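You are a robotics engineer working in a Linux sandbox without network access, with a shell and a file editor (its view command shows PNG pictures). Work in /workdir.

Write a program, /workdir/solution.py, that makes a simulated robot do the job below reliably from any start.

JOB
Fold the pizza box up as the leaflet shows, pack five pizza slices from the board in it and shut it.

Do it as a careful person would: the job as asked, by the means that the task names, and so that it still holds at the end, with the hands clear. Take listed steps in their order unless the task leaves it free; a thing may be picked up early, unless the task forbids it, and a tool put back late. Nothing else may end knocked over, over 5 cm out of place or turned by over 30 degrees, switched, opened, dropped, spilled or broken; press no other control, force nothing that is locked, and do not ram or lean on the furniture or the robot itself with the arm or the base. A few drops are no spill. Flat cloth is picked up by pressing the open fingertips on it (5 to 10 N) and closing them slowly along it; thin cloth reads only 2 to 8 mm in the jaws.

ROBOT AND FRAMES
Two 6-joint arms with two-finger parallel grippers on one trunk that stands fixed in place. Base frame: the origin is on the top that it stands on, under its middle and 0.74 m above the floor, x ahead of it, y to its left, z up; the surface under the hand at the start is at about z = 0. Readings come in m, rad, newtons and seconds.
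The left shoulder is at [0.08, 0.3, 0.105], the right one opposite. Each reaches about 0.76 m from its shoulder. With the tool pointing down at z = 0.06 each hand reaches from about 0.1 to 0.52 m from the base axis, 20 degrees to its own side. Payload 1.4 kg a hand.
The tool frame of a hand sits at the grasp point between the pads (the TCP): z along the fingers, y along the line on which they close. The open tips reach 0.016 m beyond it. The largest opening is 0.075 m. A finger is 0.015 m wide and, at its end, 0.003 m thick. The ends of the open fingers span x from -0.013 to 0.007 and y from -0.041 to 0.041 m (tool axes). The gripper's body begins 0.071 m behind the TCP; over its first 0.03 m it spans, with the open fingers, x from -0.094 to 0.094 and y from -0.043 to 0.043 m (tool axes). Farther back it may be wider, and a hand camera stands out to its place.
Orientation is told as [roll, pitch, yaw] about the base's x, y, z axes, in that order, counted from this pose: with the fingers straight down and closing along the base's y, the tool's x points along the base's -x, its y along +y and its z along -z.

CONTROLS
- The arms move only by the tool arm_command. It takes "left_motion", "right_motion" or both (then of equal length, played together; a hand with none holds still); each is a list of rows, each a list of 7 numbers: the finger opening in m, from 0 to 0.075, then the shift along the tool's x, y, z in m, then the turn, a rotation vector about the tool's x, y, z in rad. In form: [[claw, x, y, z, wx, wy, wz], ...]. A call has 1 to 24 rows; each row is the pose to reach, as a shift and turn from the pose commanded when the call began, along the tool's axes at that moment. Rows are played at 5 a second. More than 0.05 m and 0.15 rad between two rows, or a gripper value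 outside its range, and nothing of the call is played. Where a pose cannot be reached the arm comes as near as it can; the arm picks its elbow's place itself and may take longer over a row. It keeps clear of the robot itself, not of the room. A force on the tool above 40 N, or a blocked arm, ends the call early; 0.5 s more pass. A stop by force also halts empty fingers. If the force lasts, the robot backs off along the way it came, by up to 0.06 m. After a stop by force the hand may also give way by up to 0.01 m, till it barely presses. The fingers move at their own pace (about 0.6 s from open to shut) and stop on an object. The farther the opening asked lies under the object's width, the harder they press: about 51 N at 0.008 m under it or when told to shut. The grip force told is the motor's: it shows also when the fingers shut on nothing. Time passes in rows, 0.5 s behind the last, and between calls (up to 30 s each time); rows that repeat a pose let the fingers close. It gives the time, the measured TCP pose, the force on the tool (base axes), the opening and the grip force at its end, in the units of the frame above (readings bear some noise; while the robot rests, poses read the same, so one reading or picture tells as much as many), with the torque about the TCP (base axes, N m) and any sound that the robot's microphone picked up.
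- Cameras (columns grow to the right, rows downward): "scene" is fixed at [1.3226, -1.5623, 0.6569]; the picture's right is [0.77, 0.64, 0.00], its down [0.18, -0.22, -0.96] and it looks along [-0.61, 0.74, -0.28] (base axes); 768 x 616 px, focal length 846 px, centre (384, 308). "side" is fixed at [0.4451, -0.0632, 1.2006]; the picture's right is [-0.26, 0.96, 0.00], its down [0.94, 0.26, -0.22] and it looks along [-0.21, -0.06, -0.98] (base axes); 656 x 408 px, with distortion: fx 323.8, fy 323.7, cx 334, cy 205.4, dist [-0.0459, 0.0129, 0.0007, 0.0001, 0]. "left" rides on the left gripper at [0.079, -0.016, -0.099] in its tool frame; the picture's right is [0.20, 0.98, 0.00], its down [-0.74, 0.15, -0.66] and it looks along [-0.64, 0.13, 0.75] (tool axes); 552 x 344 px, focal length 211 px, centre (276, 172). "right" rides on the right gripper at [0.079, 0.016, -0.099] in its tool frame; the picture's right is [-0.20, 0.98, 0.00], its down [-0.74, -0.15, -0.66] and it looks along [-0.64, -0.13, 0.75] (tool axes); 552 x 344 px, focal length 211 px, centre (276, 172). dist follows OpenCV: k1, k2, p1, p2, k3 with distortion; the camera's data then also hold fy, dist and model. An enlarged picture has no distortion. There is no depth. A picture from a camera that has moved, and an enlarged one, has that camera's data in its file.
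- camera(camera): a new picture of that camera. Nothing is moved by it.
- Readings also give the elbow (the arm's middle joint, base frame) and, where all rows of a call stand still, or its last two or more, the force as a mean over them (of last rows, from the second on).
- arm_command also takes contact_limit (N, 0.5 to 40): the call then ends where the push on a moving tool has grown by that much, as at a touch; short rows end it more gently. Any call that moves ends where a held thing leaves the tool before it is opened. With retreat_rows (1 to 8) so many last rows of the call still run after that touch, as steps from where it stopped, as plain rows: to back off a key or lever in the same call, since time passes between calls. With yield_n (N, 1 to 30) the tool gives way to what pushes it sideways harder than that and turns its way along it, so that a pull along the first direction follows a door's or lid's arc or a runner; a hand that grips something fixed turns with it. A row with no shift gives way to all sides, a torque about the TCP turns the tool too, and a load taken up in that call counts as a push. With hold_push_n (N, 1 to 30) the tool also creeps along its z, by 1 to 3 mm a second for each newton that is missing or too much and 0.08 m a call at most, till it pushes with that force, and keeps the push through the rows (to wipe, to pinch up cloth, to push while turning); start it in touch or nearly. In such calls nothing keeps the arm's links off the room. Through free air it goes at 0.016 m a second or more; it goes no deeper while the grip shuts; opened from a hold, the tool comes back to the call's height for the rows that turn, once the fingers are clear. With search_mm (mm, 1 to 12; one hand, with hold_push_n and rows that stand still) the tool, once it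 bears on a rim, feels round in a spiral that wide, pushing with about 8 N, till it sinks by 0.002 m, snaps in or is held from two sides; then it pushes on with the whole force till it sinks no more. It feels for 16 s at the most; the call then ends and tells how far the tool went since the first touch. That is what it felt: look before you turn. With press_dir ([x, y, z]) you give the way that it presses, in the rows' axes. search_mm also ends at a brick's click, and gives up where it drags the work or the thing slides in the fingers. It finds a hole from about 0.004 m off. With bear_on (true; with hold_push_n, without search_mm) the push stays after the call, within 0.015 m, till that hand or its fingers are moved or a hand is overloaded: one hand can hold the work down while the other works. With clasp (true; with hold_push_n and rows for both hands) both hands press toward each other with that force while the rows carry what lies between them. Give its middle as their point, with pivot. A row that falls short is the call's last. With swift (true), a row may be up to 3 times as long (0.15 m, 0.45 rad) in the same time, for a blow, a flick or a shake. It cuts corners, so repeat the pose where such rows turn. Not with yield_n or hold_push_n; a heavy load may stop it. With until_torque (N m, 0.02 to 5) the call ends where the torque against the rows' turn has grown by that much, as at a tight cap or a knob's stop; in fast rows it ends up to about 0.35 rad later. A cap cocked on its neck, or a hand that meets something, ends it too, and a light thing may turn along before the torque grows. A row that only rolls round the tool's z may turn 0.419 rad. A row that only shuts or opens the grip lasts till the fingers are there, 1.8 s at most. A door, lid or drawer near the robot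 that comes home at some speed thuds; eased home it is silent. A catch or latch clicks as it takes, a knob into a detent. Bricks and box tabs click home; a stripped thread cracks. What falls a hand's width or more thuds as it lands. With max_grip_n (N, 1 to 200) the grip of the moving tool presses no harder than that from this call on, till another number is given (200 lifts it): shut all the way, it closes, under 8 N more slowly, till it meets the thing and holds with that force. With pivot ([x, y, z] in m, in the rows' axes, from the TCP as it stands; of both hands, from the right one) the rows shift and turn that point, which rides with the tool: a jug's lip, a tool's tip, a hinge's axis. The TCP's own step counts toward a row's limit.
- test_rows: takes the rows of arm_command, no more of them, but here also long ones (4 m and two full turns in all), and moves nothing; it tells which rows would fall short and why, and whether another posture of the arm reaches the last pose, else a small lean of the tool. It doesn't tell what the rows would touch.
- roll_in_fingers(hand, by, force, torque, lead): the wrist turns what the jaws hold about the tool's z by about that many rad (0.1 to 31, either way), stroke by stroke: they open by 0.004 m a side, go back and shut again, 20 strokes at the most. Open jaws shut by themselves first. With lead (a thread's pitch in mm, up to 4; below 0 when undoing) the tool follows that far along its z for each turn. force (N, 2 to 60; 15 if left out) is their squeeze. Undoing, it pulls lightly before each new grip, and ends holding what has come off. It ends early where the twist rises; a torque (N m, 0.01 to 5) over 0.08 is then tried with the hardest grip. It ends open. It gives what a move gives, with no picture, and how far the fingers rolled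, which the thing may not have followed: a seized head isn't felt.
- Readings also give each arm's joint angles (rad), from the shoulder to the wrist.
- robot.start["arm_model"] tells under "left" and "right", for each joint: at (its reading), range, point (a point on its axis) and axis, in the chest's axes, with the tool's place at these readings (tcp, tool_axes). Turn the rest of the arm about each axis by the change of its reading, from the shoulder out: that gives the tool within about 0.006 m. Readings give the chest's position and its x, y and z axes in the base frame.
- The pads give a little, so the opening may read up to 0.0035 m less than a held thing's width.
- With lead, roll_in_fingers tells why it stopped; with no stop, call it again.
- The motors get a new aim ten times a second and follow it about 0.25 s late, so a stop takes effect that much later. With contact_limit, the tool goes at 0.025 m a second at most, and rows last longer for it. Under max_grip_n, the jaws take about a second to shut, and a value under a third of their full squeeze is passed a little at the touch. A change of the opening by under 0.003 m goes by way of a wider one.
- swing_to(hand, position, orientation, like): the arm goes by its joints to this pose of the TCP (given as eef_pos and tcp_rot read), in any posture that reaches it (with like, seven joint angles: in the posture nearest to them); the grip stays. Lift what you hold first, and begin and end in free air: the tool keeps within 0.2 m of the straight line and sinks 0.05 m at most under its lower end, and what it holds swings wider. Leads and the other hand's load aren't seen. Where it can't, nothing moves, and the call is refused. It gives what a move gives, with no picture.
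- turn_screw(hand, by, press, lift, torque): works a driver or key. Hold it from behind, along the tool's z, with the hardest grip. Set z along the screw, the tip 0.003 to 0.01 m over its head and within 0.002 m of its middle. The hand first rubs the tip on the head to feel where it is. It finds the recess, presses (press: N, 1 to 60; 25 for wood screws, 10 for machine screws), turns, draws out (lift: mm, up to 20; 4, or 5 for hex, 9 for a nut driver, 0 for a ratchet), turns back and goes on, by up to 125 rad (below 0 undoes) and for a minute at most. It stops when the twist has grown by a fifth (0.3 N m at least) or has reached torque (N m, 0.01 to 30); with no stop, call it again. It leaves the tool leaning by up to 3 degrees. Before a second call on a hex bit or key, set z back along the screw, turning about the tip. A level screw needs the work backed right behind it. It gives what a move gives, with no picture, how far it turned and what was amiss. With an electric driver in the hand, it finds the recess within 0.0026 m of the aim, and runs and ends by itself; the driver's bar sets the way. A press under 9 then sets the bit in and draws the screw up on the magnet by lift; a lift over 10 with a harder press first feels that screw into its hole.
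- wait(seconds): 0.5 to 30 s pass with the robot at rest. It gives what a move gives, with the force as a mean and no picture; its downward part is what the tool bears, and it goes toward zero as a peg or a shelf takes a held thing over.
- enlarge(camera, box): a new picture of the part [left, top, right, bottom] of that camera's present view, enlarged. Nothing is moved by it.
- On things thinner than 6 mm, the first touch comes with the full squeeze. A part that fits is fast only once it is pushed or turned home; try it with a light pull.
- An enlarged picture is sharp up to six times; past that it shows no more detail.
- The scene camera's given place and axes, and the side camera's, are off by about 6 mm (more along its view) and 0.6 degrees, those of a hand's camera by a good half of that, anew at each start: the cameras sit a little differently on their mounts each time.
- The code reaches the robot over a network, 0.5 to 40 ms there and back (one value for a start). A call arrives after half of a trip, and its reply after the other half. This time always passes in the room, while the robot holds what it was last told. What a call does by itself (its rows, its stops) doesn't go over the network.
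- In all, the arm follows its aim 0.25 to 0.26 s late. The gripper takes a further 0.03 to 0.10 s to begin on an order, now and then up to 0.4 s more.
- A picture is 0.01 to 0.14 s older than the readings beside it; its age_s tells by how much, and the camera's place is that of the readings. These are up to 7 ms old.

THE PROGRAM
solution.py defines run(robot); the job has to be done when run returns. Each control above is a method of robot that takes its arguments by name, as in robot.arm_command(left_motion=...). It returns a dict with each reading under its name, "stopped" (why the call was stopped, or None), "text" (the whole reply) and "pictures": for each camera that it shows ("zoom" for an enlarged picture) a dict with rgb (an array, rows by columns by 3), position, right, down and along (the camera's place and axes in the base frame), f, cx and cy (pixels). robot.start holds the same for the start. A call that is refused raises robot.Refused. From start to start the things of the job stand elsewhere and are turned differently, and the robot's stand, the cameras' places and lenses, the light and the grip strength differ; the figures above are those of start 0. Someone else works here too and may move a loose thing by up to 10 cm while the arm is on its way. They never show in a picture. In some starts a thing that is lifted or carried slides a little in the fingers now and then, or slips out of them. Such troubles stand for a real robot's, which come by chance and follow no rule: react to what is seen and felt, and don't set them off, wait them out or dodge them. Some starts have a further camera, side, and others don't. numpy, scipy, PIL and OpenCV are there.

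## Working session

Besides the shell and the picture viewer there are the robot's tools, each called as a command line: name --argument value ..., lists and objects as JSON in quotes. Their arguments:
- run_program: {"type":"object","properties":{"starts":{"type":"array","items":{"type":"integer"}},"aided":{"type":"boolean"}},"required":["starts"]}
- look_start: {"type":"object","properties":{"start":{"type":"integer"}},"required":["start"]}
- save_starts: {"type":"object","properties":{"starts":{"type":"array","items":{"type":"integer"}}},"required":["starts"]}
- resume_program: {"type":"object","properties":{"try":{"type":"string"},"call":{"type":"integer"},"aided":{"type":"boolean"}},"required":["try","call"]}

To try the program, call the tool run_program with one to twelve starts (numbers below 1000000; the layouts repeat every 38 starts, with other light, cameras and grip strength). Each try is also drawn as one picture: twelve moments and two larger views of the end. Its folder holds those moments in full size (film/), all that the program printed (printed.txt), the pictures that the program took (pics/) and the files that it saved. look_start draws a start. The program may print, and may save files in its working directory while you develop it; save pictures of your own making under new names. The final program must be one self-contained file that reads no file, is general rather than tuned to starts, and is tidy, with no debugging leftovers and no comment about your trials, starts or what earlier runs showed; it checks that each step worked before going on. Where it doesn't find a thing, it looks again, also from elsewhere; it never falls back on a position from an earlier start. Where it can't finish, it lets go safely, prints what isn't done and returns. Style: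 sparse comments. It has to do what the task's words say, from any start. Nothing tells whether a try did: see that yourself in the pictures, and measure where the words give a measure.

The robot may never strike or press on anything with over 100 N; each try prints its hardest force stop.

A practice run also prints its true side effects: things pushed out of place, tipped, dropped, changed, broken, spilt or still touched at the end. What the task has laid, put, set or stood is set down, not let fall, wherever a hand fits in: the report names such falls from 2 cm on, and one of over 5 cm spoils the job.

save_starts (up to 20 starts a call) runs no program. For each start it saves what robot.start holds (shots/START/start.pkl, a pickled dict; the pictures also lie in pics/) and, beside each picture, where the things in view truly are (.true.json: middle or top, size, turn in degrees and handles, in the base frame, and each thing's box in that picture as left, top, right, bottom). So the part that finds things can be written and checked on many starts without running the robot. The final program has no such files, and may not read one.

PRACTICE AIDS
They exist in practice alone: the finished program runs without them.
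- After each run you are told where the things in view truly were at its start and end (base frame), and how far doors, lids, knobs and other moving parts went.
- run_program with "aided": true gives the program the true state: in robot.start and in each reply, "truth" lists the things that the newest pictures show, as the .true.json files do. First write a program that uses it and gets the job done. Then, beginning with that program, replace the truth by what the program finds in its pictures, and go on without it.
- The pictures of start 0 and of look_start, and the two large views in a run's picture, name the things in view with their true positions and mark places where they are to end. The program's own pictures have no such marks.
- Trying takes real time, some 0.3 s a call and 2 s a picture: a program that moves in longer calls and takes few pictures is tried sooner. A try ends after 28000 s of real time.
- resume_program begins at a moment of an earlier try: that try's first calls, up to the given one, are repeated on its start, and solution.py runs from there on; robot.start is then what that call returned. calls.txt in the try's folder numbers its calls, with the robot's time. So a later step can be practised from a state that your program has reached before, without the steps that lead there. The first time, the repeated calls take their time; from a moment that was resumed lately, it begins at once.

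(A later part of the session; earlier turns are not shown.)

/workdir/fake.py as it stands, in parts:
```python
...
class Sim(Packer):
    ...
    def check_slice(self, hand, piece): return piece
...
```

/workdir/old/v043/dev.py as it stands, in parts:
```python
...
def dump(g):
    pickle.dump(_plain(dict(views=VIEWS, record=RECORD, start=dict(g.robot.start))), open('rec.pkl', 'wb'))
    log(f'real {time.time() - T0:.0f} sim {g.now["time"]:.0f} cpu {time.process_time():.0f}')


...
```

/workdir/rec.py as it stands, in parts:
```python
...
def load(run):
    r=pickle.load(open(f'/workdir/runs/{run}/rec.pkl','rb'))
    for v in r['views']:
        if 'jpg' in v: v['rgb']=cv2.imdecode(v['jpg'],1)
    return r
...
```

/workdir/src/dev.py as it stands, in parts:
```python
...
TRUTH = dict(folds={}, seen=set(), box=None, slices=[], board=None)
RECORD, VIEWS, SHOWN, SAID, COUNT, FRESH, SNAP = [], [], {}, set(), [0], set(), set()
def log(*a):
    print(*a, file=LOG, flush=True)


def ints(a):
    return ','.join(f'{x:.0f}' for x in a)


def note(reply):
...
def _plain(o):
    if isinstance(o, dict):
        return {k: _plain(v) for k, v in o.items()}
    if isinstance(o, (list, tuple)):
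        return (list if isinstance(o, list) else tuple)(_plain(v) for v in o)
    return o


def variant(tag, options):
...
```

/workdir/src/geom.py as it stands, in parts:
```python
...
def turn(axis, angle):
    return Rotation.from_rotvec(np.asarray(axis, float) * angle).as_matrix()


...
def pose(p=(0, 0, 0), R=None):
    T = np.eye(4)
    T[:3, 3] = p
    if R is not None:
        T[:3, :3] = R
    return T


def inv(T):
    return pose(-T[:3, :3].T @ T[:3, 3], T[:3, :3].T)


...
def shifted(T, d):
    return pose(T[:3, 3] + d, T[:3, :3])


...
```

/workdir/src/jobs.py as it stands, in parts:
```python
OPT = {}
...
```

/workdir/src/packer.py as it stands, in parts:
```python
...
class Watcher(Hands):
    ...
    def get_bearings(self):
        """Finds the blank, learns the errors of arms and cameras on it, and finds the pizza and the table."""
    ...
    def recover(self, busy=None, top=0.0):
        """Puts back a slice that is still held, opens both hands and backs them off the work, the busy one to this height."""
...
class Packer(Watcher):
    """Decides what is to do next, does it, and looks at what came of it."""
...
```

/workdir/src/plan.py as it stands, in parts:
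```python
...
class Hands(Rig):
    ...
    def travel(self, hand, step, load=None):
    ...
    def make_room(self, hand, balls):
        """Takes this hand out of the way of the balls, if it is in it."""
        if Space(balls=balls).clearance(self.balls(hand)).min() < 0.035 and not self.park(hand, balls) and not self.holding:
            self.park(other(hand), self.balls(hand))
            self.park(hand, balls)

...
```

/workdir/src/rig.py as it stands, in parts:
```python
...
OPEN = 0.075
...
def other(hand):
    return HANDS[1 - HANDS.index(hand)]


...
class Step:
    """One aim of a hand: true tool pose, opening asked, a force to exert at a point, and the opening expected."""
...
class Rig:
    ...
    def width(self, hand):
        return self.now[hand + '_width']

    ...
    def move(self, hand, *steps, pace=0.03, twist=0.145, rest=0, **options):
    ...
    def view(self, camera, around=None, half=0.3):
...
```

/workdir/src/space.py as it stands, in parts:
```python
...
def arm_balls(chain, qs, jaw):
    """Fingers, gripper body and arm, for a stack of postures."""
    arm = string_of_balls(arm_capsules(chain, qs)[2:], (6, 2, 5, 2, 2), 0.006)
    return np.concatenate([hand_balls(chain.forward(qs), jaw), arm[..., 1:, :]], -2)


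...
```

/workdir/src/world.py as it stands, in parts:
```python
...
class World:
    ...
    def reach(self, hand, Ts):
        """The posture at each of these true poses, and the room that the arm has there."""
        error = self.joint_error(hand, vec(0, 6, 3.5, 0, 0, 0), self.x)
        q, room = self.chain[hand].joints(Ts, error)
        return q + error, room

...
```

```bash
cd /workdir && cat src/e20.py; ls -d runs/039*; for d in runs/039*; do python3 - $d <<'E'
import pickle,sys
d=pickle.load(open(sys.argv[1]+'/rec.pkl','rb')); R=d['record']
for i,r in enumerate(R):
    m=r['args'].get('max_grip_n',200)
    if m<14.9 and len(R)<200:
        h=[k[:-7] for k in r['args'] if 'motion' in k][0]
        print(i,m,round(r['reply']['time']-R[i-1]['reply']['time'],1),[(round(q['reply'][h+'_width']*1000,1),q['reply'][h+'_gripper_force']) for q in R[i:i+3]], [x['size'] for x in r['reply'].get('truth',[]) if 'slice' in x['name']][:1])
E
done
```

```text
def run(robot):
    note(robot.start)
    variant('e23', [dict(f=(2, 3, 4, 6, 8)), dict(f=(1.2, 2.5, 5, 7, 10))])
    g = Hands(robot)
    w = g.world
    g.site = true_site()
    w.put_box(true_box())
    try:
        calibrate0(g, 'left', [((0.0, 0.1, 0.09), 0, (10, 0)), ((0.05, 0.08, 0.08), 80, (25, 0))])
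        for piece, f in zip(list(g.site.slices), OPT['f']):
            picks = {k: p for k, p in g.picks(piece).items() if k[0] == 'left'}
            (h, pitch), (cost, _, T) = min(picks.items(), key=lambda p: p[1][0] + abs(p[0][1]) / 40)
            above = shifted(T, 0.05 * Z)
            g.travel(h, Step(above, 0.062))
            g.move(h, Step(shifted(T, 0.02 * Z), 0.062), Step(T, 0.062), pace=0.012, rest=1)
            t = g.now['time']
            g.move(h, Step(T, 0), rest=0, max_grip_n=f)
            log('force', f, 'pitch', pitch, 't', round(g.now['time'] - t, 1), 'w', g.width(h), g.now[h + '_gripper_force'])
            g.move(h, Step(T, 0), rest=5)
            log('   w', g.width(h), g.now[h + '_gripper_force'])
            g.move(h, Step(above, 0), Step(shifted(above, 0.1 * Z) @ pose(R=turn(Z, 0.5)), 0), Step(above, 0), pace=0.04)
            g.view('scene', T[:3, 3], 0.15)
            log('   w', g.width(h), g.now[h + '_gripper_force'], [(t['centre'], t['tilt']) for t in TRUTH['slices'] if t['centre'][2] > 0.03])
            g.move(h, Step(T, 0), pace=0.012, rest=1)
            g.move(h, *[Step(T, 0.055)] * 3, Step(above, 0.055))
            g.view(h)
    finally:
        dump(g)
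runs/039_start1
runs/039_start39
7 1.2 2.2 [(40.3, 0.7), (40.3, 0.8), (36.7, 3.0)] [[0.042, 0.105, 0.02]]
14 2.5 2.3 [(36.2, 5.5), (35.8, 3.3), (35.8, 4.1)] [[0.042, 0.105, 0.02]]
21 5 2.1 [(37.3, 12.5), (35.7, 4.3), (35.7, 4.2)] [[0.042, 0.105, 0.02]]
28 7 2.6 [(34.2, 5.8), (34.4, 5.8), (34.6, 5.9)] [[0.042, 0.105, 0.02]]
35 10 2.7 [(33.2, 7.9), (33.2, 7.9), (32.8, 8.3)] [[0.042, 0.105, 0.02]]
7 2 2.1 [(37.0, 3.9), (36.8, 3.1), (36.8, 2.8)] [[0.042, 0.105, 0.02]]
14 3 2.1 [(37.5, 3.5), (37.5, 2.7), (23.3, 0.1)] [[0.042, 0.105, 0.02]]
22 4 2.3 [(34.9, 5.5), (35.0, 4.9), (34.9, 5.6)] [[0.042, 0.105, 0.02]]
29 6 2.4 [(35.2, 4.7), (35.2, 4.3), (35.2, 4.1)] [[0.042, 0.105, 0.02]]
36 8 2.5 [(34.2, 5.8), (34.2, 5.4), (34.2, 6.0)] [[0.042, 0.105, 0.02]]
```

```bash
cd /workdir && cat src/dev.py; cat build.sh
```

```text
import pickle, time, traceback
T0 = time.time()
LOG = open('log.txt', 'w')
np.set_printoptions(suppress=True, precision=1, linewidth=200)
SHORT = {'front wall': 'front', 'wall top': 'rim', 'inner wall': 'inner', 'back wall': 'back', 'lid': 'lid', 'lid flap': 'flap',
         'left side': 'side-', 'right side': 'side+', 'left front ear': 'ear-', 'right front ear': 'ear+',
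         'left back ear': 'heel-', 'right back ear': 'heel+', 'left lid wing': 'wing-', 'right lid wing': 'wing+'}
TRUTH = dict(folds={}, seen=set(), box=None, slices=[], board=None)
RECORD, VIEWS, SHOWN, SAID, COUNT, FRESH, SNAP = [], [], {}, set(), [0], set(), set()


def log(*a):
    print(*a, file=LOG, flush=True)


def ints(a):
    return ','.join(f'{x:.0f}' for x in a)


def note(reply):
    if not reply.get('truth'):
        return
    TRUTH['seen'], TRUTH['slices'] = set(), []
    for t in reply['truth']:
        n = t['name'].replace('pizza box ', '')
        if n in SHORT:
            TRUTH['folds'][SHORT[n]] = t['now']; TRUTH['seen'].add(SHORT[n]); FRESH.add(SHORT[n])
        elif n == 'pizza box':
            TRUTH['box'] = t
        elif n == 'pizza slice':
            TRUTH['slices'].append(t)
        elif n == 'board':
            TRUTH['board'] = t


def hook(cls, name):
    def wrapper(f):
        old = getattr(cls, name)
        setattr(cls, name, lambda self, *a, **k: f(old, self, *a, **k))
    return wrapper


@hook(Rig, 'call')
def _(old, self, name, **args):
    if self.now['time'] > OPT.get('limit', 9999) and not OPT.get('over'):
        OPT['over'] = 1
        raise Stuck('OUT OF TIME')
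    r = old(self, name, **args)
    COUNT[0] += 1
    note(r)
    if 'left_eef_pos' in r:
        RECORD.append(dict(name=name, args=args, reply={k: v for k, v in r.items() if k not in ('pictures', 'text')}))
    if r.get('stopped'):
        log('   stopped:', r['stopped'][:110])
    for line in r['text'].split('\n'):
        if line.strip() and not line.startswith(('time', 'left_', 'right_', 'chest', 'truth', 'left joints allow', 'right joints allow')) and name not in ('camera', 'enlarge') and line[:40] not in SAID:
            log('   TEXT', line[:250])
            if 'short' not in line and 'sound' not in line and 'click' not in line and 'heard' not in line:
                SAID.add(line[:40])
    return r


def true_box():
    b = TRUTH['box']
    return flat_pose(b['centre'][0], b['centre'][1], rad(b['yaw'] - 90))


def true_slice(t):
    return pose(vec(*t['centre']) - 0.01 * Z, turn(Z, rad(t['yaw'])))


def box_error(w):
    if not TRUTH['box']:
        return ''
    return 'err ' + ints([*(w.x[:2] - true_box()[:2, 3]) * 1e3, deg(wrap(w.x[2] - yaw_of(true_box())))])


def show(g, h, tag=''):
    b = TRUTH['box']
    T = g.tool(h); B = g.world.box()
    w = g.now[h + '_width']
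    e = np.degrees(rotvec(T[:3, :3] @ g.aim[h].T[:3, :3].T))
    ang = ' '.join(f"{k}={v:.0f}" for k, v in sorted(TRUTH['folds'].items()) if abs(v - SHOWN.get(k, 0)) > 1.5)
    SHOWN.update({k: v for k, v in TRUTH['folds'].items() if abs(v - SHOWN.get(k, 0)) > 1.5})
    box = f" box={ints(vec(*b['centre']) * 1000)} {b['yaw'] - 90:.0f} t{b['tilt']}" if b else ''
    log(f"{tag} {h[0]} tip={ints(apply(inv(B) @ T, (0, 0, TIP)) * 1000)} w={w * 1000:.0f} e={ints(e)} F={ints(g.now[h + '_force'])} g={g.now[h + '_gripper_force']:.0f}" + (box if box != SHOWN.get('box') else '') + ' ' + ang)
    SHOWN['box'] = box


@hook(Rig, 'view')
def _(old, self, camera, around=None, half=0.3):
    v = old(self, camera, around, half)
    VIEWS.append(dict(camera=camera, jpg=cv2.imencode('.jpg', v.rgb, [cv2.IMWRITE_JPEG_QUALITY, 96, cv2.IMWRITE_JPEG_SAMPLING_FACTOR, cv2.IMWRITE_JPEG_SAMPLING_FACTOR_444])[1], f=v.f, centre=v.centre, told=v.told, call=COUNT[0], job=getattr(self, 'job_name', ('survey', '')),
                      reply={k: a for k, a in self.now.items() if k not in ('pictures', 'text')}, x=self.world.x.copy(), P=self.world.P.copy(),
                      truth=pickle.loads(pickle.dumps(TRUTH)), site=dict(vars(self.site)), packed=self.packed))
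    return v


@hook(Hands, 'play')
def _(old, self, hand, move, box, vigour):
    old(self, hand, move, box, vigour)
    if isinstance(move, Until):
        return
    show(self, hand, ' ')
    if move.aside is AWAY:
        for h in HANDS:
            self.view(h)
    if self.job_name[0] in SNAP:
        self.view('scene', box[:3, 3] + 0.04 * Z, 0.25)


@hook(Hands, 'take_hold')
def _(old, self, hand, *a):
    old(self, hand, *a)
    show(self, hand, '  hold')


@hook(Packer, 'attempt')
def _(old, self, job, hand, way, *a):
    self.job_name = job.name
    log(f'# {job.name} {hand} cost {way.cost:.1f} call {COUNT[0]} t={self.now["time"]:.0f} cpu {time.process_time():.0f}')
    old(self, job, hand, way, *a)


@hook(Packer, 'move_box')
def _(old, self, jobs, ready):
    self.job_name = ('drag', 'box')
    log(f'# {self.job_name} for {ready[0].name} call {COUNT[0]} t={self.now["time"]:.0f} cpu {time.process_time():.0f}')
    old(self, jobs, ready)


_snag = Snag.__init__
Snag.__init__ = lambda self, *a: (log('SNAG', *a), _snag(self, *a))[1]
_study = study


def study(w, views, likely, doubtful, wide=False):
    sure = _study(w, views, likely, doubtful, wide)
    log('   study', ''.join(v.camera[:2] for v in views), 'LOST' if sure is None else ' '.join(f'{n[0]}:{deg(w.fold(n[0])):.0f}/{s:.2f}' for n, s in sure.items()))
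    return sure


@hook(Watcher, 'look')
def _(old, self, hand, likely, doubtful):
    FRESH.clear()
    old(self, hand, likely, doubtful)
    w, a = self.world, self.angles()
    ang = ' '.join(f"{k}={v:.0f}" for k, v in sorted(a.items()) if abs(v - SHOWN.get('e' + k, 0)) > 2.5)
    SHOWN.update({'e' + k: v for k, v in a.items() if abs(v - SHOWN.get('e' + k, 0)) > 2.5})
    bad = ' '.join(f"{k}:{a[k]:.0f}~{TRUTH['folds'][k]:.0f}" for k in sorted(FRESH) if abs(a[k] - TRUTH['folds'][k]) > (15 if k in ('rim', 'inner') else 6))
    log('   look', ints(w.x[:3] * [1e3, 1e3, 57.3]), box_error(w), '->', ang, 'WRONG ' + bad if bad else '')


@hook(Watcher, 'sees_shut')
def _(old, self, otherwise):
    shut = old(self, otherwise)
    log('   sees_shut', shut, OPT['merits'], 'lid', round(deg(self.world.fold('lid'))), 'true', [round(TRUTH['folds'].get(n, 0)) for n in ('back', 'lid', 'flap')], box_error(self.world))
    return shut


@hook(Watcher, 'check_box')
def _(old, self, hand):
    x, n = self.world.x.copy(), COUNT[0]
    box = old(self, hand)
    log('   check', COUNT[0] - n, 'moved', ints((self.world.x - x)[:3] * [1e3, 1e3, 57.3]), box_error(self.world))
    return box


@hook(Watcher, 'find_pizza')
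def _(old, self, *a):
    n = COUNT[0]
    old(self, *a)
    b = TRUTH['board']
    log('   pizza', len(self.site.slices), 'calls', COUNT[0] - n, 'board', ints(self.site.board[:2, 3] * 1e3), b and 'err ' + ints((self.site.board[:2, 3] - b['centre'][:2]) * 1e3), [round(T[2, 3] * 1e3) for T in self.site.slices])


@hook(Watcher, 'slices_in_box')
def _(old, self, view):
    found = old(self, view)
    B = inv(self.world.box())
    log('   in box', [ints([*(B @ T)[:2, 3] * 1e3, deg(yaw_of(B @ T)) % 180]) for _, T in found],
        [ints([*apply(inv(true_box()), t['centre']) * 1e3, (t['yaw'] - TRUTH['box']['yaw'] + 90) % 180]) for t in TRUTH['slices']
         if np.abs(apply(inv(true_box()), t['centre'])[:2] / (0.09, 0.135)).max() <= 1])
    return found


def _plain(o):
    if isinstance(o, dict):
        return {k: _plain(v) for k, v in o.items()}
    if isinstance(o, (list, tuple)):
        return (list if isinstance(o, list) else tuple)(_plain(v) for v in o)
    return o


def variant(tag, options):
    import os
    for i in range(99):
        try:
            os.close(os.open(f'/tmp/variant_{tag}_{i}', os.O_CREAT | os.O_EXCL))
            break
        except FileExistsError:
            pass
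    OPT.update(options[i % len(options)])
    log('variant', i, OPT, os.getcwd())


@hook(Packer, '__init__')
def _(old, self, robot):
    old(self, robot)
    if OPT.get('no_side'):
        self.fixed = ['scene']
        robot.start['pictures'].pop('side', None)


@hook(Packer, 'work')
def _(old, self):
    try:
        old(self)
        log('DONE')
    except Stuck as e:
        log('STUCK', e)
        raise


_run = run


def logged_run(robot):
    note(robot.start)
    try:
        _run(robot)
    except Exception:
        log(traceback.format_exc())
        raise
    finally:
        pickle.dump(_plain(dict(views=VIEWS, record=RECORD, start=dict(robot.start))), open('rec.pkl', 'wb'))
        log(f'real {time.time() - T0:.0f} sim {RECORD[-1]["reply"]["time"]:.0f} cpu {time.process_time():.0f}')
#!/bin/bash
cd /workdir; : > solution.py; for f in geom kin card body world space rig ops site plan jobs sight packer "$@"; do cat src/$f.py >> solution.py; done; python3 -m py_compile solution.py
```

```bash
cd /workdir && cat > src/e22.py <<'E'


def run(robot):
    note(robot.start)
    variant('e34', [dict(f=[('pos', 38.5, 3), ('pos', 37.5, 3), ('pos', 36.5, 3), ('pos', 35.5, 3), ('pos', 34.5, 3)]),
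                    dict(f=[('force', 2, 3), ('force', 3, 3), ('force', 2, 2), ('force', 3, 2), ('force', 1.2, 3)]),
                    dict(f=[('pos', 33.5, 1), ('pos', 32.5, 1), ('pos', 31.5, 1), ('pos', 30.5, 1), ('pos', 36.5, 4)]),
                    dict(f=[('pos', 37, 3), ('pos', 36, 3), ('force', 4, 2), ('force', 2.5, 4), ('pos', 29, 1)])])
    g = Packer(robot)
    try:
        g.get_bearings()
        for piece, (how, f, n) in zip(list(g.site.slices), OPT['f']):
            picks = g.picks(piece) or g.picks(piece, True)
            if not picks:
                log('no pick', how, f)
                continue
            (h, pitch), (cost, _, T) = min(picks.items(), key=lambda p: p[1][0] + abs(p[0][1]) / 40)
            log('# slice', ints(piece[:3, 3] * 1000), how, f, 'cost', round(cost, 1), 'pitch', pitch)
            try:
              g.make_room(other(h), arm_balls(g.world.chain[h], g.world.reach(h, [shifted(T, 0.04 * Z), T])[0], OPEN))
              for k in range(n):
                above = shifted(T, 0.04 * Z)
                g.travel(h, Step(above, 0.066))
                new = g.check_slice(h, piece)
                T, piece = new @ inv(piece) @ T, new
                above = shifted(T, 0.04 * Z)
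                g.move(h, Step(shifted(T, 0.02 * Z), 0.066), Step(T, 0.066), pace=0.012, rest=1)
                jaw = f / 1000 * (how == 'pos')
                if how == 'pos':
                    g.move(h, *[Step(T, jaw + d) for d in (0.02, 0.012, 0.007, 0.0035, 0)], rest=2)
                else:
                    g.move(h, Step(T, 0), rest=3, max_grip_n=f)
                s = f'{g.width(h) * 1000:.1f}/{g.now[h + "_gripper_force"]}'
                g.move(h, Step(above, jaw), pace=0.015)
                s += f' {g.width(h) * 1000:.1f}/{g.now[h + "_gripper_force"]}'
                g.move(h, Step(shifted(above, 0.01 * Z) @ pose(R=turn(Z, 0.4)), jaw), Step(above, jaw), pace=0.04)
                g.view(h)
                s += f' {g.width(h) * 1000:.1f}/{g.now[h + "_gripper_force"]}'
                log('   ', s, [(t['centre'], t['tilt']) for t in TRUTH['slices'] if t['centre'][2] > 0.03])
                g.move(h, Step(shifted(T, 0.002 * Z), jaw), pace=0.012, rest=1)
                g.move(h, *[Step(shifted(T, 0.002 * Z), 0.066)] * 3, Step(above, 0.066))
            except Snag:
                g.recover()
    except Exception:
        log(traceback.format_exc())
    finally:
        pickle.dump(_plain(dict(views=VIEWS, record=RECORD, start=dict(robot.start))), open('rec.pkl', 'wb'))
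E
./build.sh dev e22
```

```text
(no output)
```

run_program --starts '[1,39,77,115]' --aided true

```text
start 1: the program ran to its end; ended at 256 s after 181 calls; force stops 0; side effects: none; picture: runs/050_start1/film.png
truly, at the start (base frame, m): pizza box middle [0.298, -0.133, 0.002], turned 91.0 degrees; pizza slice middle [0.358, 0.288, 0.022], turned 102.0 degrees; pizza box inside top [0.297, -0.133, 0.003], turned 91.0 degrees; pizza slice middle [0.39, 0.138, 0.022], turned 103.0 degrees; pizza slice middle [0.227, 0.217, 0.022], turned 104.0 degrees; pizza slice middle [0.241, 0.136, 0.022], turned 97.0 degrees; pizza slice middle [0.377, 0.214, 0.022], turned 99.0 degrees; pizza box left front ear middle [0.405, -0.283, 0.002], turned to -0.0 degrees (shut 90.0, open 0.0); pizza box left side middle [0.3, -0.284, 0.002], turned to 0.0 degrees (shut 90.0, open 0.0); board middle [0.303, 0.199, 0.006], turned 101.0 degrees; pizza box front wall middle [0.402, -0.132, 0.002], turned to -0.0 degrees (shut 90.0, open 0.0); pizza box wall top middle [0.43, -0.132, 0.002], turned to -0.0 degrees (shut 90.0, open 0.0); pizza box inner wall middle [0.457, -0.132, 0.002], turned to -0.0 degrees (shut 90.0, open 0.0); pizza box left back ear middle [0.197, -0.285, 0.002], turned to 0.0 degrees (shut 90.0, open 0.0); pizza box back wall middle [0.195, -0.134, 0.002], turned to -0.0 degrees (shut 90.0, open 0.0); pizza box right front ear middle [0.402, 0.019, 0.002], turned to -0.0 degrees (shut 90.0, open 0.0)
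truly, at the end (base frame, m): pizza box middle [0.298, -0.133, 0.002], turned 91.0 degrees; pizza slice middle [0.243, 0.134, 0.022], turned 95.0 degrees; pizza box inside top [0.297, -0.133, 0.003], turned 91.0 degrees; pizza slice middle [0.384, 0.212, 0.022], turned 98.0 degrees; pizza slice middle [0.394, 0.144, 0.022], turned 104.0 degrees; pizza slice middle [0.224, 0.221, 0.021], turned 105.0 degrees; pizza slice middle [0.364, 0.289, 0.022], turned 99.0 degrees; board middle [0.303, 0.199, 0.006], turned 101.0 degrees; pizza box front wall middle [0.402, -0.132, 0.002], turned to -0.0 degrees (shut 90.0, open 0.0); pizza box back wall middle [0.195, -0.134, 0.002], turned to -0.0 degrees (shut 90.0, open 0.0); pizza box wall top middle [0.43, -0.132, 0.002], turned to -0.0 degrees (shut 90.0, open 0.0); pizza box right side middle [0.297, 0.018, 0.002], turned to 0.0 degrees (shut 90.0, open 0.0); pizza box inner wall middle [0.457, -0.132, 0.002], turned to -0.0 degrees (shut 90.0, open 0.0); pizza box left side middle [0.3, -0.284, 0.002], turned to 0.0 degrees (shut 90.0, open 0.0); pizza box right front ear middle [0.402, 0.019, 0.002], turned to -0.0 degrees (shut 90.0, open 0.0); pizza box right back ear middle [0.193, 0.017, 0.002], turned to 0.0 degrees (shut 90.0, open 0.0)
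truly, parts that move: pizza box left front ear turns from 90 (shut) to 0 (open) degrees: -0 at the start, -0 to -0 on the way, -0 at the end; pizza box left side turns from 90 (shut) to 0 (open) degrees: 0 at the start, 0 to 0 on the way, 0 at the end; pizza box front wall turns from 90 (shut) to 0 (open) degrees: -0 at the start, -0 to -0 on the way, -0 at the end; pizza box wall top turns from 90 (shut) to 0 (open) degrees: -0 at the start, -0 to -0 on the way, -0 at the end; pizza box inner wall turns from 90 (shut) to 0 (open) degrees: -0 at the start, -0 to -0 on the way, -0 at the end; pizza box left back ear turns from 90 (shut) to 0 (open) degrees: 0 at the start, 0 to 0 on the way, 0 at the end; pizza box back wall turns from 90 (shut) to 0 (open) degrees: -0 at the start, -0 to -0 on the way, -0 at the end; pizza box right front ear turns from 90 (shut) to 0 (open) degrees: -0 at the start, -0 to -0 on the way, -0 at the end

start 39: the program ran to its end; ended at 240 s after 162 calls; force stops 0; side effects: pizza slice broken; pizza slice broken; pizza slice was let fall 4 cm into its place; picture: runs/050_start39/film.png
truly, at the start (base frame, m): pizza box middle [0.298, -0.133, 0.002], turned 91.0 degrees; pizza slice middle [0.358, 0.288, 0.022], turned 102.0 degrees; pizza box inside top [0.297, -0.133, 0.003], turned 91.0 degrees; pizza slice middle [0.39, 0.138, 0.022], turned 103.0 degrees; pizza slice middle [0.227, 0.217, 0.022], turned 104.0 degrees; pizza slice middle [0.241, 0.136, 0.022], turned 97.0 degrees; pizza slice middle [0.377, 0.214, 0.022], turned 99.0 degrees; pizza box left front ear middle [0.405, -0.283, 0.002], turned to -0.0 degrees (shut 90.0, open 0.0); pizza box left side middle [0.3, -0.284, 0.002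], turned to 0.0 degrees (shut 90.0, open 0.0); board middle [0.303, 0.199, 0.006], turned 101.0 degrees; pizza box front wall middle [0.402, -0.132, 0.002], turned to -0.0 degrees (shut 90.0, open 0.0); pizza box wall top middle [0.43, -0.132, 0.002], turned to -0.0 degrees (shut 90.0, open 0.0); pizza box inner wall middle [0.457, -0.132, 0.002], turned to -0.0 degrees (shut 90.0, open 0.0); pizza box left back ear middle [0.197, -0.285, 0.002], turned to 0.0 degrees (shut 90.0, open 0.0); pizza box back wall middle [0.195, -0.134, 0.002], turned to -0.0 degrees (shut 90.0, open 0.0); pizza box right front ear middle [0.402, 0.019, 0.002], turned to -0.0 degrees (shut 90.0, open 0.0)
truly, at the end (base frame, m): pizza box middle [0.298, -0.133, 0.002], turned 91.0 degrees; pizza slice middle [0.242, 0.116, 0.021], turned 97.0 degrees; pizza box inside top [0.297, -0.133, 0.003], turned 91.0 degrees; pizza slice middle [0.379, 0.23, 0.02], turned 100.0 degrees; pizza slice middle [0.389, 0.139, 0.022], turned 104.0 degrees; pizza slice middle [0.362, 0.286, 0.022], turned 99.0 degrees; pizza slice middle [0.23, 0.215, 0.022], turned 105.0 degrees; board middle [0.303, 0.199, 0.006], turned 101.0 degrees; pizza box front wall middle [0.402, -0.132, 0.002], turned to -0.0 degrees (shut 90.0, open 0.0); pizza box back wall middle [0.195, -0.134, 0.002], turned to -0.0 degrees (shut 90.0, open 0.0); pizza box wall top middle [0.43, -0.132, 0.002], turned to -0.0 degrees (shut 90.0, open 0.0); pizza box right side middle [0.297, 0.018, 0.002], turned to 0.0 degrees (shut 90.0, open 0.0); pizza box inner wall middle [0.457, -0.132, 0.002], turned to -0.0 degrees (shut 90.0, open 0.0); pizza box left side middle [0.3, -0.284, 0.002], turned to 0.0 degrees (shut 90.0, open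 0.0); pizza box right front ear middle [0.402, 0.019, 0.002], turned to -0.0 degrees (shut 90.0, open 0.0); pizza box right back ear middle [0.193, 0.017, 0.002], turned to 0.0 degrees (shut 90.0, open 0.0)
truly, parts that move: pizza box left front ear turns from 90 (shut) to 0 (open) degrees: -0 at the start, -0 to -0 on the way, -0 at the end; pizza box left side turns from 90 (shut) to 0 (open) degrees: 0 at the start, 0 to 0 on the way, 0 at the end; pizza box front wall turns from 90 (shut) to 0 (open) degrees: -0 at the start, -0 to -0 on the way, -0 at the end; pizza box wall top turns from 90 (shut) to 0 (open) degrees: -0 at the start, -0 to -0 on the way, -0 at the end; pizza box inner wall turns from 90 (shut) to 0 (open) degrees: -0 at the start, -0 to -0 on the way, -0 at the end; pizza box left back ear turns from 90 (shut) to 0 (open) degrees: 0 at the start, 0 to 0 on the way, 0 at the end; pizza box back wall turns from 90 (shut) to 0 (open) degrees: -0 at the start, -0 to -0 on the way, -0 at the end; pizza box right front ear turns from 90 (shut) to 0 (open) degrees: -0 at the start, -0 to -0 on the way, -0 at the end

start 77: the program ran to its end; ended at 178 s after 117 calls; force stops 0; side effects: pizza slice broken; pizza slice broken; pizza slice was let fall 3 cm into its place; pizza slice was let fall 3 cm into its place; picture: runs/050_start77/film.png
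truly, at the start (base frame, m): pizza box middle [0.298, -0.133, 0.002], turned 91.0 degrees; pizza slice middle [0.358, 0.288, 0.022], turned 102.0 degrees; pizza box inside top [0.297, -0.133, 0.003], turned 91.0 degrees; pizza slice middle [0.39, 0.138, 0.022], turned 103.0 degrees; pizza slice middle [0.227, 0.217, 0.022], turned 104.0 degrees; pizza slice middle [0.241, 0.136, 0.022], turned 97.0 degrees; pizza slice middle [0.377, 0.214, 0.022], turned 99.0 degrees; pizza box left front ear middle [0.405, -0.283, 0.002], turned to -0.0 degrees (shut 90.0, open 0.0); pizza box left side middle [0.3, -0.284, 0.002], turned to 0.0 degrees (shut 90.0, open 0.0); board middle [0.303, 0.199, 0.006], turned 101.0 degrees; pizza box front wall middle [0.402, -0.132, 0.002], turned to -0.0 degrees (shut 90.0, open 0.0); pizza box wall top middle [0.43, -0.132, 0.002], turned to -0.0 degrees (shut 90.0, open 0.0); pizza box inner wall middle [0.457, -0.132, 0.002], turned to -0.0 degrees (shut 90.0, open 0.0); pizza box left back ear middle [0.197, -0.285, 0.002], turned to 0.0 degrees (shut 90.0, open 0.0); pizza box back wall middle [0.195, -0.134, 0.002], turned to -0.0 degrees (shut 90.0, open 0.0); pizza box right front ear middle [0.402, 0.019, 0.002], turned to -0.0 degrees (shut 90.0, open 0.0)
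truly, at the end (base frame, m): pizza box middle [0.298, -0.133, 0.002], turned 91.0 degrees; pizza slice middle [0.359, 0.289, 0.022], turned 101.0 degrees; pizza box inside top [0.297, -0.133, 0.003], turned 91.0 degrees; pizza slice middle [0.232, 0.215, 0.021], turned 105.0 degrees; pizza slice middle [0.385, 0.133, 0.022], turned 101.0 degrees; pizza slice middle [0.248, 0.117, 0.022], turned 97.0 degrees; pizza slice middle [0.38, 0.214, 0.022], turned 99.0 degrees; board middle [0.303, 0.199, 0.006], turned 101.0 degrees; pizza box right front ear middle [0.402, 0.019, 0.002], turned to -0.0 degrees (shut 90.0, open 0.0); pizza box front wall middle [0.402, -0.132, 0.002], turned to -0.0 degrees (shut 90.0, open 0.0); pizza box back wall middle [0.195, -0.134, 0.002], turned to -0.0 degrees (shut 90.0, open 0.0); pizza box wall top middle [0.43, -0.132, 0.002], turned to -0.0 degrees (shut 90.0, open 0.0); pizza box right side middle [0.297, 0.018, 0.002], turned to 0.0 degrees (shut 90.0, open 0.0); pizza box inner wall middle [0.457, -0.132, 0.002], turned to -0.0 degrees (shut 90.0, open 0.0); pizza box left side middle [0.3, -0.284, 0.002], turned to 0.0 degrees (shut 90.0, open 0.0); pizza box right back ear middle [0.193, 0.017, 0.002], turned to 0.0 degrees (shut 90.0, open 0.0)
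truly, parts that move: pizza box left front ear turns from 90 (shut) to 0 (open) degrees: -0 at the start, -0 to -0 on the way, -0 at the end; pizza box left side turns from 90 (shut) to 0 (open) degrees: 0 at the start, 0 to 0 on the way, 0 at the end; pizza box front wall turns from 90 (shut) to 0 (open) degrees: -0 at the start, -0 to -0 on the way, -0 at the end; pizza box wall top turns from 90 (shut) to 0 (open) degrees: -0 at the start, -0 to -0 on the way, -0 at the end; pizza box inner wall turns from 90 (shut) to 0 (open) degrees: -0 at the start, -0 to -0 on the way, -0 at the end; pizza box left back ear turns from 90 (shut) to 0 (open) degrees: 0 at the start, 0 to 0 on the way, 0 at the end; pizza box back wall turns from 90 (shut) to 0 (open) degrees: -0 at the start, -0 to -0 on the way, -0 at the end; pizza box right front ear turns from 90 (shut) to 0 (open) degrees: -0 at the start, -0 to -0 on the way, -0 at the end

start 115: the program ran to its end; ended at 235 s after 161 calls; force stops 0; side effects: pizza slice broken; pizza slice broken; pizza slice broken; pizza slice was let fall 3 cm into its place; pizza slice was let fall 2 cm into its place; picture: runs/050_start115/film.png
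truly, at the start (base frame, m): pizza box middle [0.298, -0.133, 0.002], turned 91.0 degrees; pizza slice middle [0.358, 0.288, 0.022], turned 102.0 degrees; pizza box inside top [0.297, -0.133, 0.003], turned 91.0 degrees; pizza slice middle [0.39, 0.138, 0.022], turned 103.0 degrees; pizza slice middle [0.227, 0.217, 0.022], turned 104.0 degrees; pizza slice middle [0.241, 0.136, 0.022], turned 97.0 degrees; pizza slice middle [0.377, 0.214, 0.022], turned 99.0 degrees; pizza box left front ear middle [0.405, -0.283, 0.002], turned to -0.0 degrees (shut 90.0, open 0.0); pizza box left side middle [0.3, -0.284, 0.002], turned to 0.0 degrees (shut 90.0, open 0.0); board middle [0.303, 0.199, 0.006], turned 101.0 degrees; pizza box front wall middle [0.402, -0.132, 0.002], turned to -0.0 degrees (shut 90.0, open 0.0); pizza box wall top middle [0.43, -0.132, 0.002], turned to -0.0 degrees (shut 90.0, open 0.0); pizza box inner wall middle [0.457, -0.132, 0.002], turned to -0.0 degrees (shut 90.0, open 0.0); pizza box left back ear middle [0.197, -0.285, 0.002], turned to 0.0 degrees (shut 90.0, open 0.0); pizza box back wall middle [0.195, -0.134, 0.002], turned to -0.0 degrees (shut 90.0, open 0.0); pizza box right front ear middle [0.402, 0.019, 0.002], turned to -0.0 degrees (shut 90.0, open 0.0)
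truly, at the end (base frame, m): pizza box middle [0.298, -0.133, 0.002], turned 91.0 degrees; pizza slice middle [0.251, 0.108, 0.021], turned 96.0 degrees; pizza box inside top [0.297, -0.133, 0.003], turned 91.0 degrees; pizza slice middle [0.232, 0.224, 0.02], turned 105.0 degrees; pizza slice middle [0.359, 0.289, 0.022], turned 100.0 degrees; pizza slice middle [0.382, 0.217, 0.022], turned 78.0 degrees; pizza slice middle [0.391, 0.138, 0.022], turned 103.0 degrees; board middle [0.303, 0.199, 0.006], turned 101.0 degrees; pizza box right front ear middle [0.402, 0.019, 0.002], turned to -0.0 degrees (shut 90.0, open 0.0); pizza box front wall middle [0.402, -0.132, 0.002], turned to -0.0 degrees (shut 90.0, open 0.0); pizza box back wall middle [0.195, -0.134, 0.002], turned to -0.0 degrees (shut 90.0, open 0.0); pizza box wall top middle [0.43, -0.132, 0.002], turned to -0.0 degrees (shut 90.0, open 0.0); pizza box right side middle [0.297, 0.018, 0.002], turned to 0.0 degrees (shut 90.0, open 0.0); pizza box inner wall middle [0.457, -0.132, 0.002], turned to -0.0 degrees (shut 90.0, open 0.0); pizza box left side middle [0.3, -0.284, 0.002], turned to 0.0 degrees (shut 90.0, open 0.0); pizza box right back ear middle [0.193, 0.017, 0.002], turned to 0.0 degrees (shut 90.0, open 0.0)
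truly, parts that move: pizza box left front ear turns from 90 (shut) to 0 (open) degrees: -0 at the start, -0 to -0 on the way, -0 at the end; pizza box left side turns from 90 (shut) to 0 (open) degrees: 0 at the start, 0 to 0 on the way, 0 at the end; pizza box front wall turns from 90 (shut) to 0 (open) degrees: -0 at the start, -0 to -0 on the way, -0 at the end; pizza box wall top turns from 90 (shut) to 0 (open) degrees: -0 at the start, -0 to -0 on the way, -0 at the end; pizza box inner wall turns from 90 (shut) to 0 (open) degrees: -0 at the start, -0 to -0 on the way, -0 at the end; pizza box left back ear turns from 90 (shut) to 0 (open) degrees: 0 at the start, 0 to 0 on the way, 0 at the end; pizza box back wall turns from 90 (shut) to 0 (open) degrees: -0 at the start, -0 to -0 on the way, -0 at the end; pizza box right front ear turns from 90 (shut) to 0 (open) degrees: -0 at the start, -0 to -0 on the way, -0 at the end
```

```bash
cd /workdir; for d in runs/050*; do echo $d; grep -v -E "TEXT|study|look|pizza|variant" $d/log.txt | cut -c1-150; done
```

```text
runs/050_start1
# slice 246,137,12 pos 38.5 cost 0.0 pitch 0
   stopped: stopped in row 7 (left hand): the held thing left the tool; the commanded pose is now the measured one
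    38.4/1.9 38.4/1.6 38.4/1.6 [([0.242, 0.136, 0.06], 0)]
   stopped: stopped in row 7 (left hand): the held thing left the tool; the commanded pose is now the measured one
    38.5/0.8 38.5/1.6 38.5/1.2 [([0.242, 0.135, 0.062], 0)]
   stopped: stopped in row 7 (left hand): the held thing left the tool; the commanded pose is now the measured one
    38.3/1.9 38.3/2.0 38.4/2.8 [([0.242, 0.134, 0.064], 0)]
# slice 380,214,12 pos 37.5 cost 0.0 pitch 0
   stopped: stopped in row 7 (left hand): the held thing left the tool; the commanded pose is now the measured one
    40.6/0.0 37.0/0.1 37.0/0.1 []
   stopped: stopped in row 6 (left hand): the held thing left the tool; the commanded pose is now the measured one
    37.1/2.5 37.1/3.1 37.1/3.0 [([0.383, 0.213, 0.059], 0)]
   stopped: stopped in row 7 (left hand): the held thing left the tool; the commanded pose is now the measured one
    37.1/3.2 37.1/2.5 37.1/2.4 [([0.382, 0.213, 0.061], 0)]
# slice 393,140,12 pos 36.5 cost 0.0 pitch 0
   stopped: stopped in row 7 (left hand): the held thing left the tool; the commanded pose is now the measured one
    39.1/0.7 36.4/0.0 36.4/0.0 []
    36.8/2.2 36.8/3.7 36.8/2.9 [([0.393, 0.142, 0.059], 1)]
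   stopped: stopped in row 7 (left hand): the held thing left the tool; the commanded pose is now the measured one
    36.3/2.7 36.3/2.5 36.3/3.1 [([0.392, 0.145, 0.061], 1)]
# slice 231,219,12 pos 35.5 cost 0.0 pitch 0
   stopped: stopped in row 1 (left hand): the held thing left the tool; the commanded pose is now the measured one
    35.7/4.4 35.7/4.0 35.7/4.1 [([0.226, 0.219, 0.062], 0)]
    35.9/3.6 35.9/3.8 35.9/3.9 [([0.226, 0.22, 0.062], 0)]
   stopped: stopped in row 7 (left hand): the held thing left the tool; the commanded pose is now the measured one
    38.3/0.1 35.7/4.1 35.7/3.6 [([0.227, 0.22, 0.061], 0)]
# slice 380,292,12 pos 34.5 cost 0.0 pitch 0
   stopped: stopped in row 7 (left hand): the held thing left the tool; the commanded pose is now the measured one
    37.1/0.1 35.1/4.3 35.1/4.9 [([0.357, 0.287, 0.063], 0)]
   stopped: stopped in row 7 (left hand): the held thing left the tool; the commanded pose is now the measured one
    37.5/0.6 34.3/0.1 34.3/0.0 []
   stopped: stopped in row 7 (left hand): the held thing left the tool; the commanded pose is now the measured one
    34.8/5.3 34.8/5.2 34.8/5.5 [([0.364, 0.288, 0.063], 0)]
runs/050_start115
# slice 243,136,12 pos 37 cost 0.0 pitch 0
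   stopped: stopped in row 7 (left hand): the held thing left the tool; the commanded pose is now the measured one
    39.7/0.1 37.3/0.1 37.3/0.1 []
    36.8/0.8 36.8/0.4 36.7/0.0 []
    37.0/1.6 37.0/0.4 36.4/0.0 []
# slice 228,218,12 pos 36 cost 0.0 pitch 0
    35.7/0.2 36.0/0.7 36.0/0.6 [([0.225, 0.22, 0.06], 0)]
    35.9/0.3 35.9/0.2 35.9/0.2 []
    36.0/0.0 35.6/0.1 35.6/0.0 []
# slice 357,287,12 force 4 cost 0.0 pitch 0
    35.4/4.7 35.5/4.5 35.5/4.6 [([0.358, 0.289, 0.063], 0)]
    35.5/4.4 35.5/4.2 35.5/4.2 [([0.359, 0.29, 0.063], 0)]
# slice 376,213,12 force 2.5 cost 0.0 pitch 0
    37.9/2.1 37.9/1.4 37.9/1.2 [([0.375, 0.215, 0.059], 1)]
   stopped: stopped in row 6 (left hand): the held thing left the tool; the commanded pose is now the measured one
    38.4/3.3 38.3/2.6 23.6/0.2 []
    34.8/4.6 34.8/5.0 34.8/4.9 [([0.379, 0.216, 0.062], 0)]
    36.2/3.0 36.2/3.5 36.2/2.2 [([0.381, 0.218, 0.065], 0)]
# slice 388,139,12 pos 29 cost 0.0 pitch 0
   stopped: stopped in row 7 (left hand): the held thing left the tool; the commanded pose is now the measured one
    28.5/0.1 28.6/0.9 28.6/0.7 [([0.39, 0.139, 0.057], 1)]
runs/050_start39
# slice 247,136,12 force 2 cost 0.0 pitch 0
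    37.6/1.7 37.6/2.2 37.6/2.0 [([0.24, 0.137, 0.061], 0)]
    38.2/1.7 38.2/1.3 38.2/2.0 [([0.238, 0.139, 0.061], 1)]
   stopped: stopped in row 1 (left hand): the held thing left the tool; the commanded pose is now the measured one
    41.5/2.4 32.3/0.1 0.3/2.2 []
# slice 381,215,12 force 3 cost 0.0 pitch 0
    35.6/3.8 35.6/3.6 35.6/3.9 [([0.374, 0.215, 0.06], 1)]
    35.1/4.9 35.1/4.1 35.1/4.7 [([0.373, 0.216, 0.061], 1)]
   stopped: stopped in row 3 (left hand): the held thing left the tool; the commanded pose is now the measured one
    38.7/1.6 25.6/0.0 0.0/42.1 []
# slice 393,140,12 force 2 cost 0.0 pitch 0
    36.2/3.8 36.2/3.0 36.2/3.8 [([0.388, 0.14, 0.059], 1)]
    38.6/0.9 38.6/0.7 38.6/1.1 [([0.387, 0.14, 0.059], 1)]
# slice 380,292,12 force 3 cost 0.0 pitch 0
    34.9/4.2 34.9/4.9 34.9/5.1 [([0.36, 0.288, 0.058], 0)]
    36.0/3.8 36.0/3.6 36.0/3.4 [([0.361, 0.287, 0.062], 0)]
# slice 231,219,12 force 1.2 cost 0.0 pitch 0
    37.1/2.9 37.1/2.6 37.1/3.1 [([0.226, 0.217, 0.062], 0)]
    37.4/2.1 37.4/2.6 37.4/2.5 [([0.227, 0.217, 0.063], 0)]
    39.0/1.7 39.0/1.4 39.0/1.3 [([0.228, 0.217, 0.063], 0)]
runs/050_start77
# slice 244,140,12 pos 33.5 cost 0.0 pitch 0
   stopped: stopped in row 7 (left hand): the held thing left the tool; the commanded pose is now the measured one
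    36.8/0.1 33.4/0.0 33.4/0.1 []
# slice 359,293,12 pos 32.5 cost 0.0 pitch 0
    32.9/8.5 32.9/7.7 32.9/8.1 [([0.358, 0.289, 0.061], 0)]
# slice 229,223,12 pos 31.5 cost 0.0 pitch 0
   stopped: stopped in row 7 (left hand): the held thing left the tool; the commanded pose is now the measured one
   stopped: stopped in row 2 (left hand): the held thing left the tool; the commanded pose is now the measured one
    34.5/2.2 30.1/7.4 31.4/0.1 []
# slice 379,218,12 pos 30.5 cost 0.0 pitch 0
   stopped: stopped in row 7 (left hand): the held thing left the tool; the commanded pose is now the measured one
    41.4/0.0 30.6/0.1 30.6/0.1 []
# slice 392,144,12 pos 36.5 cost 0.0 pitch 0
    35.7/4.0 36.7/0.1 36.7/0.1 []
    34.6/4.6 36.3/2.4 36.3/3.1 [([0.386, 0.135, 0.055], 1)]
   stopped: stopped in row 3 (left hand): the held thing left the tool; the commanded pose is now the measured one
    36.8/2.9 36.8/2.8 36.8/2.7 [([0.383, 0.137, 0.056], 0)]
   stopped: stopped in row 7 (left hand): the held thing left the tool; the commanded pose is now the measured one
    39.1/1.3 36.5/0.1 36.5/0.0 []
```

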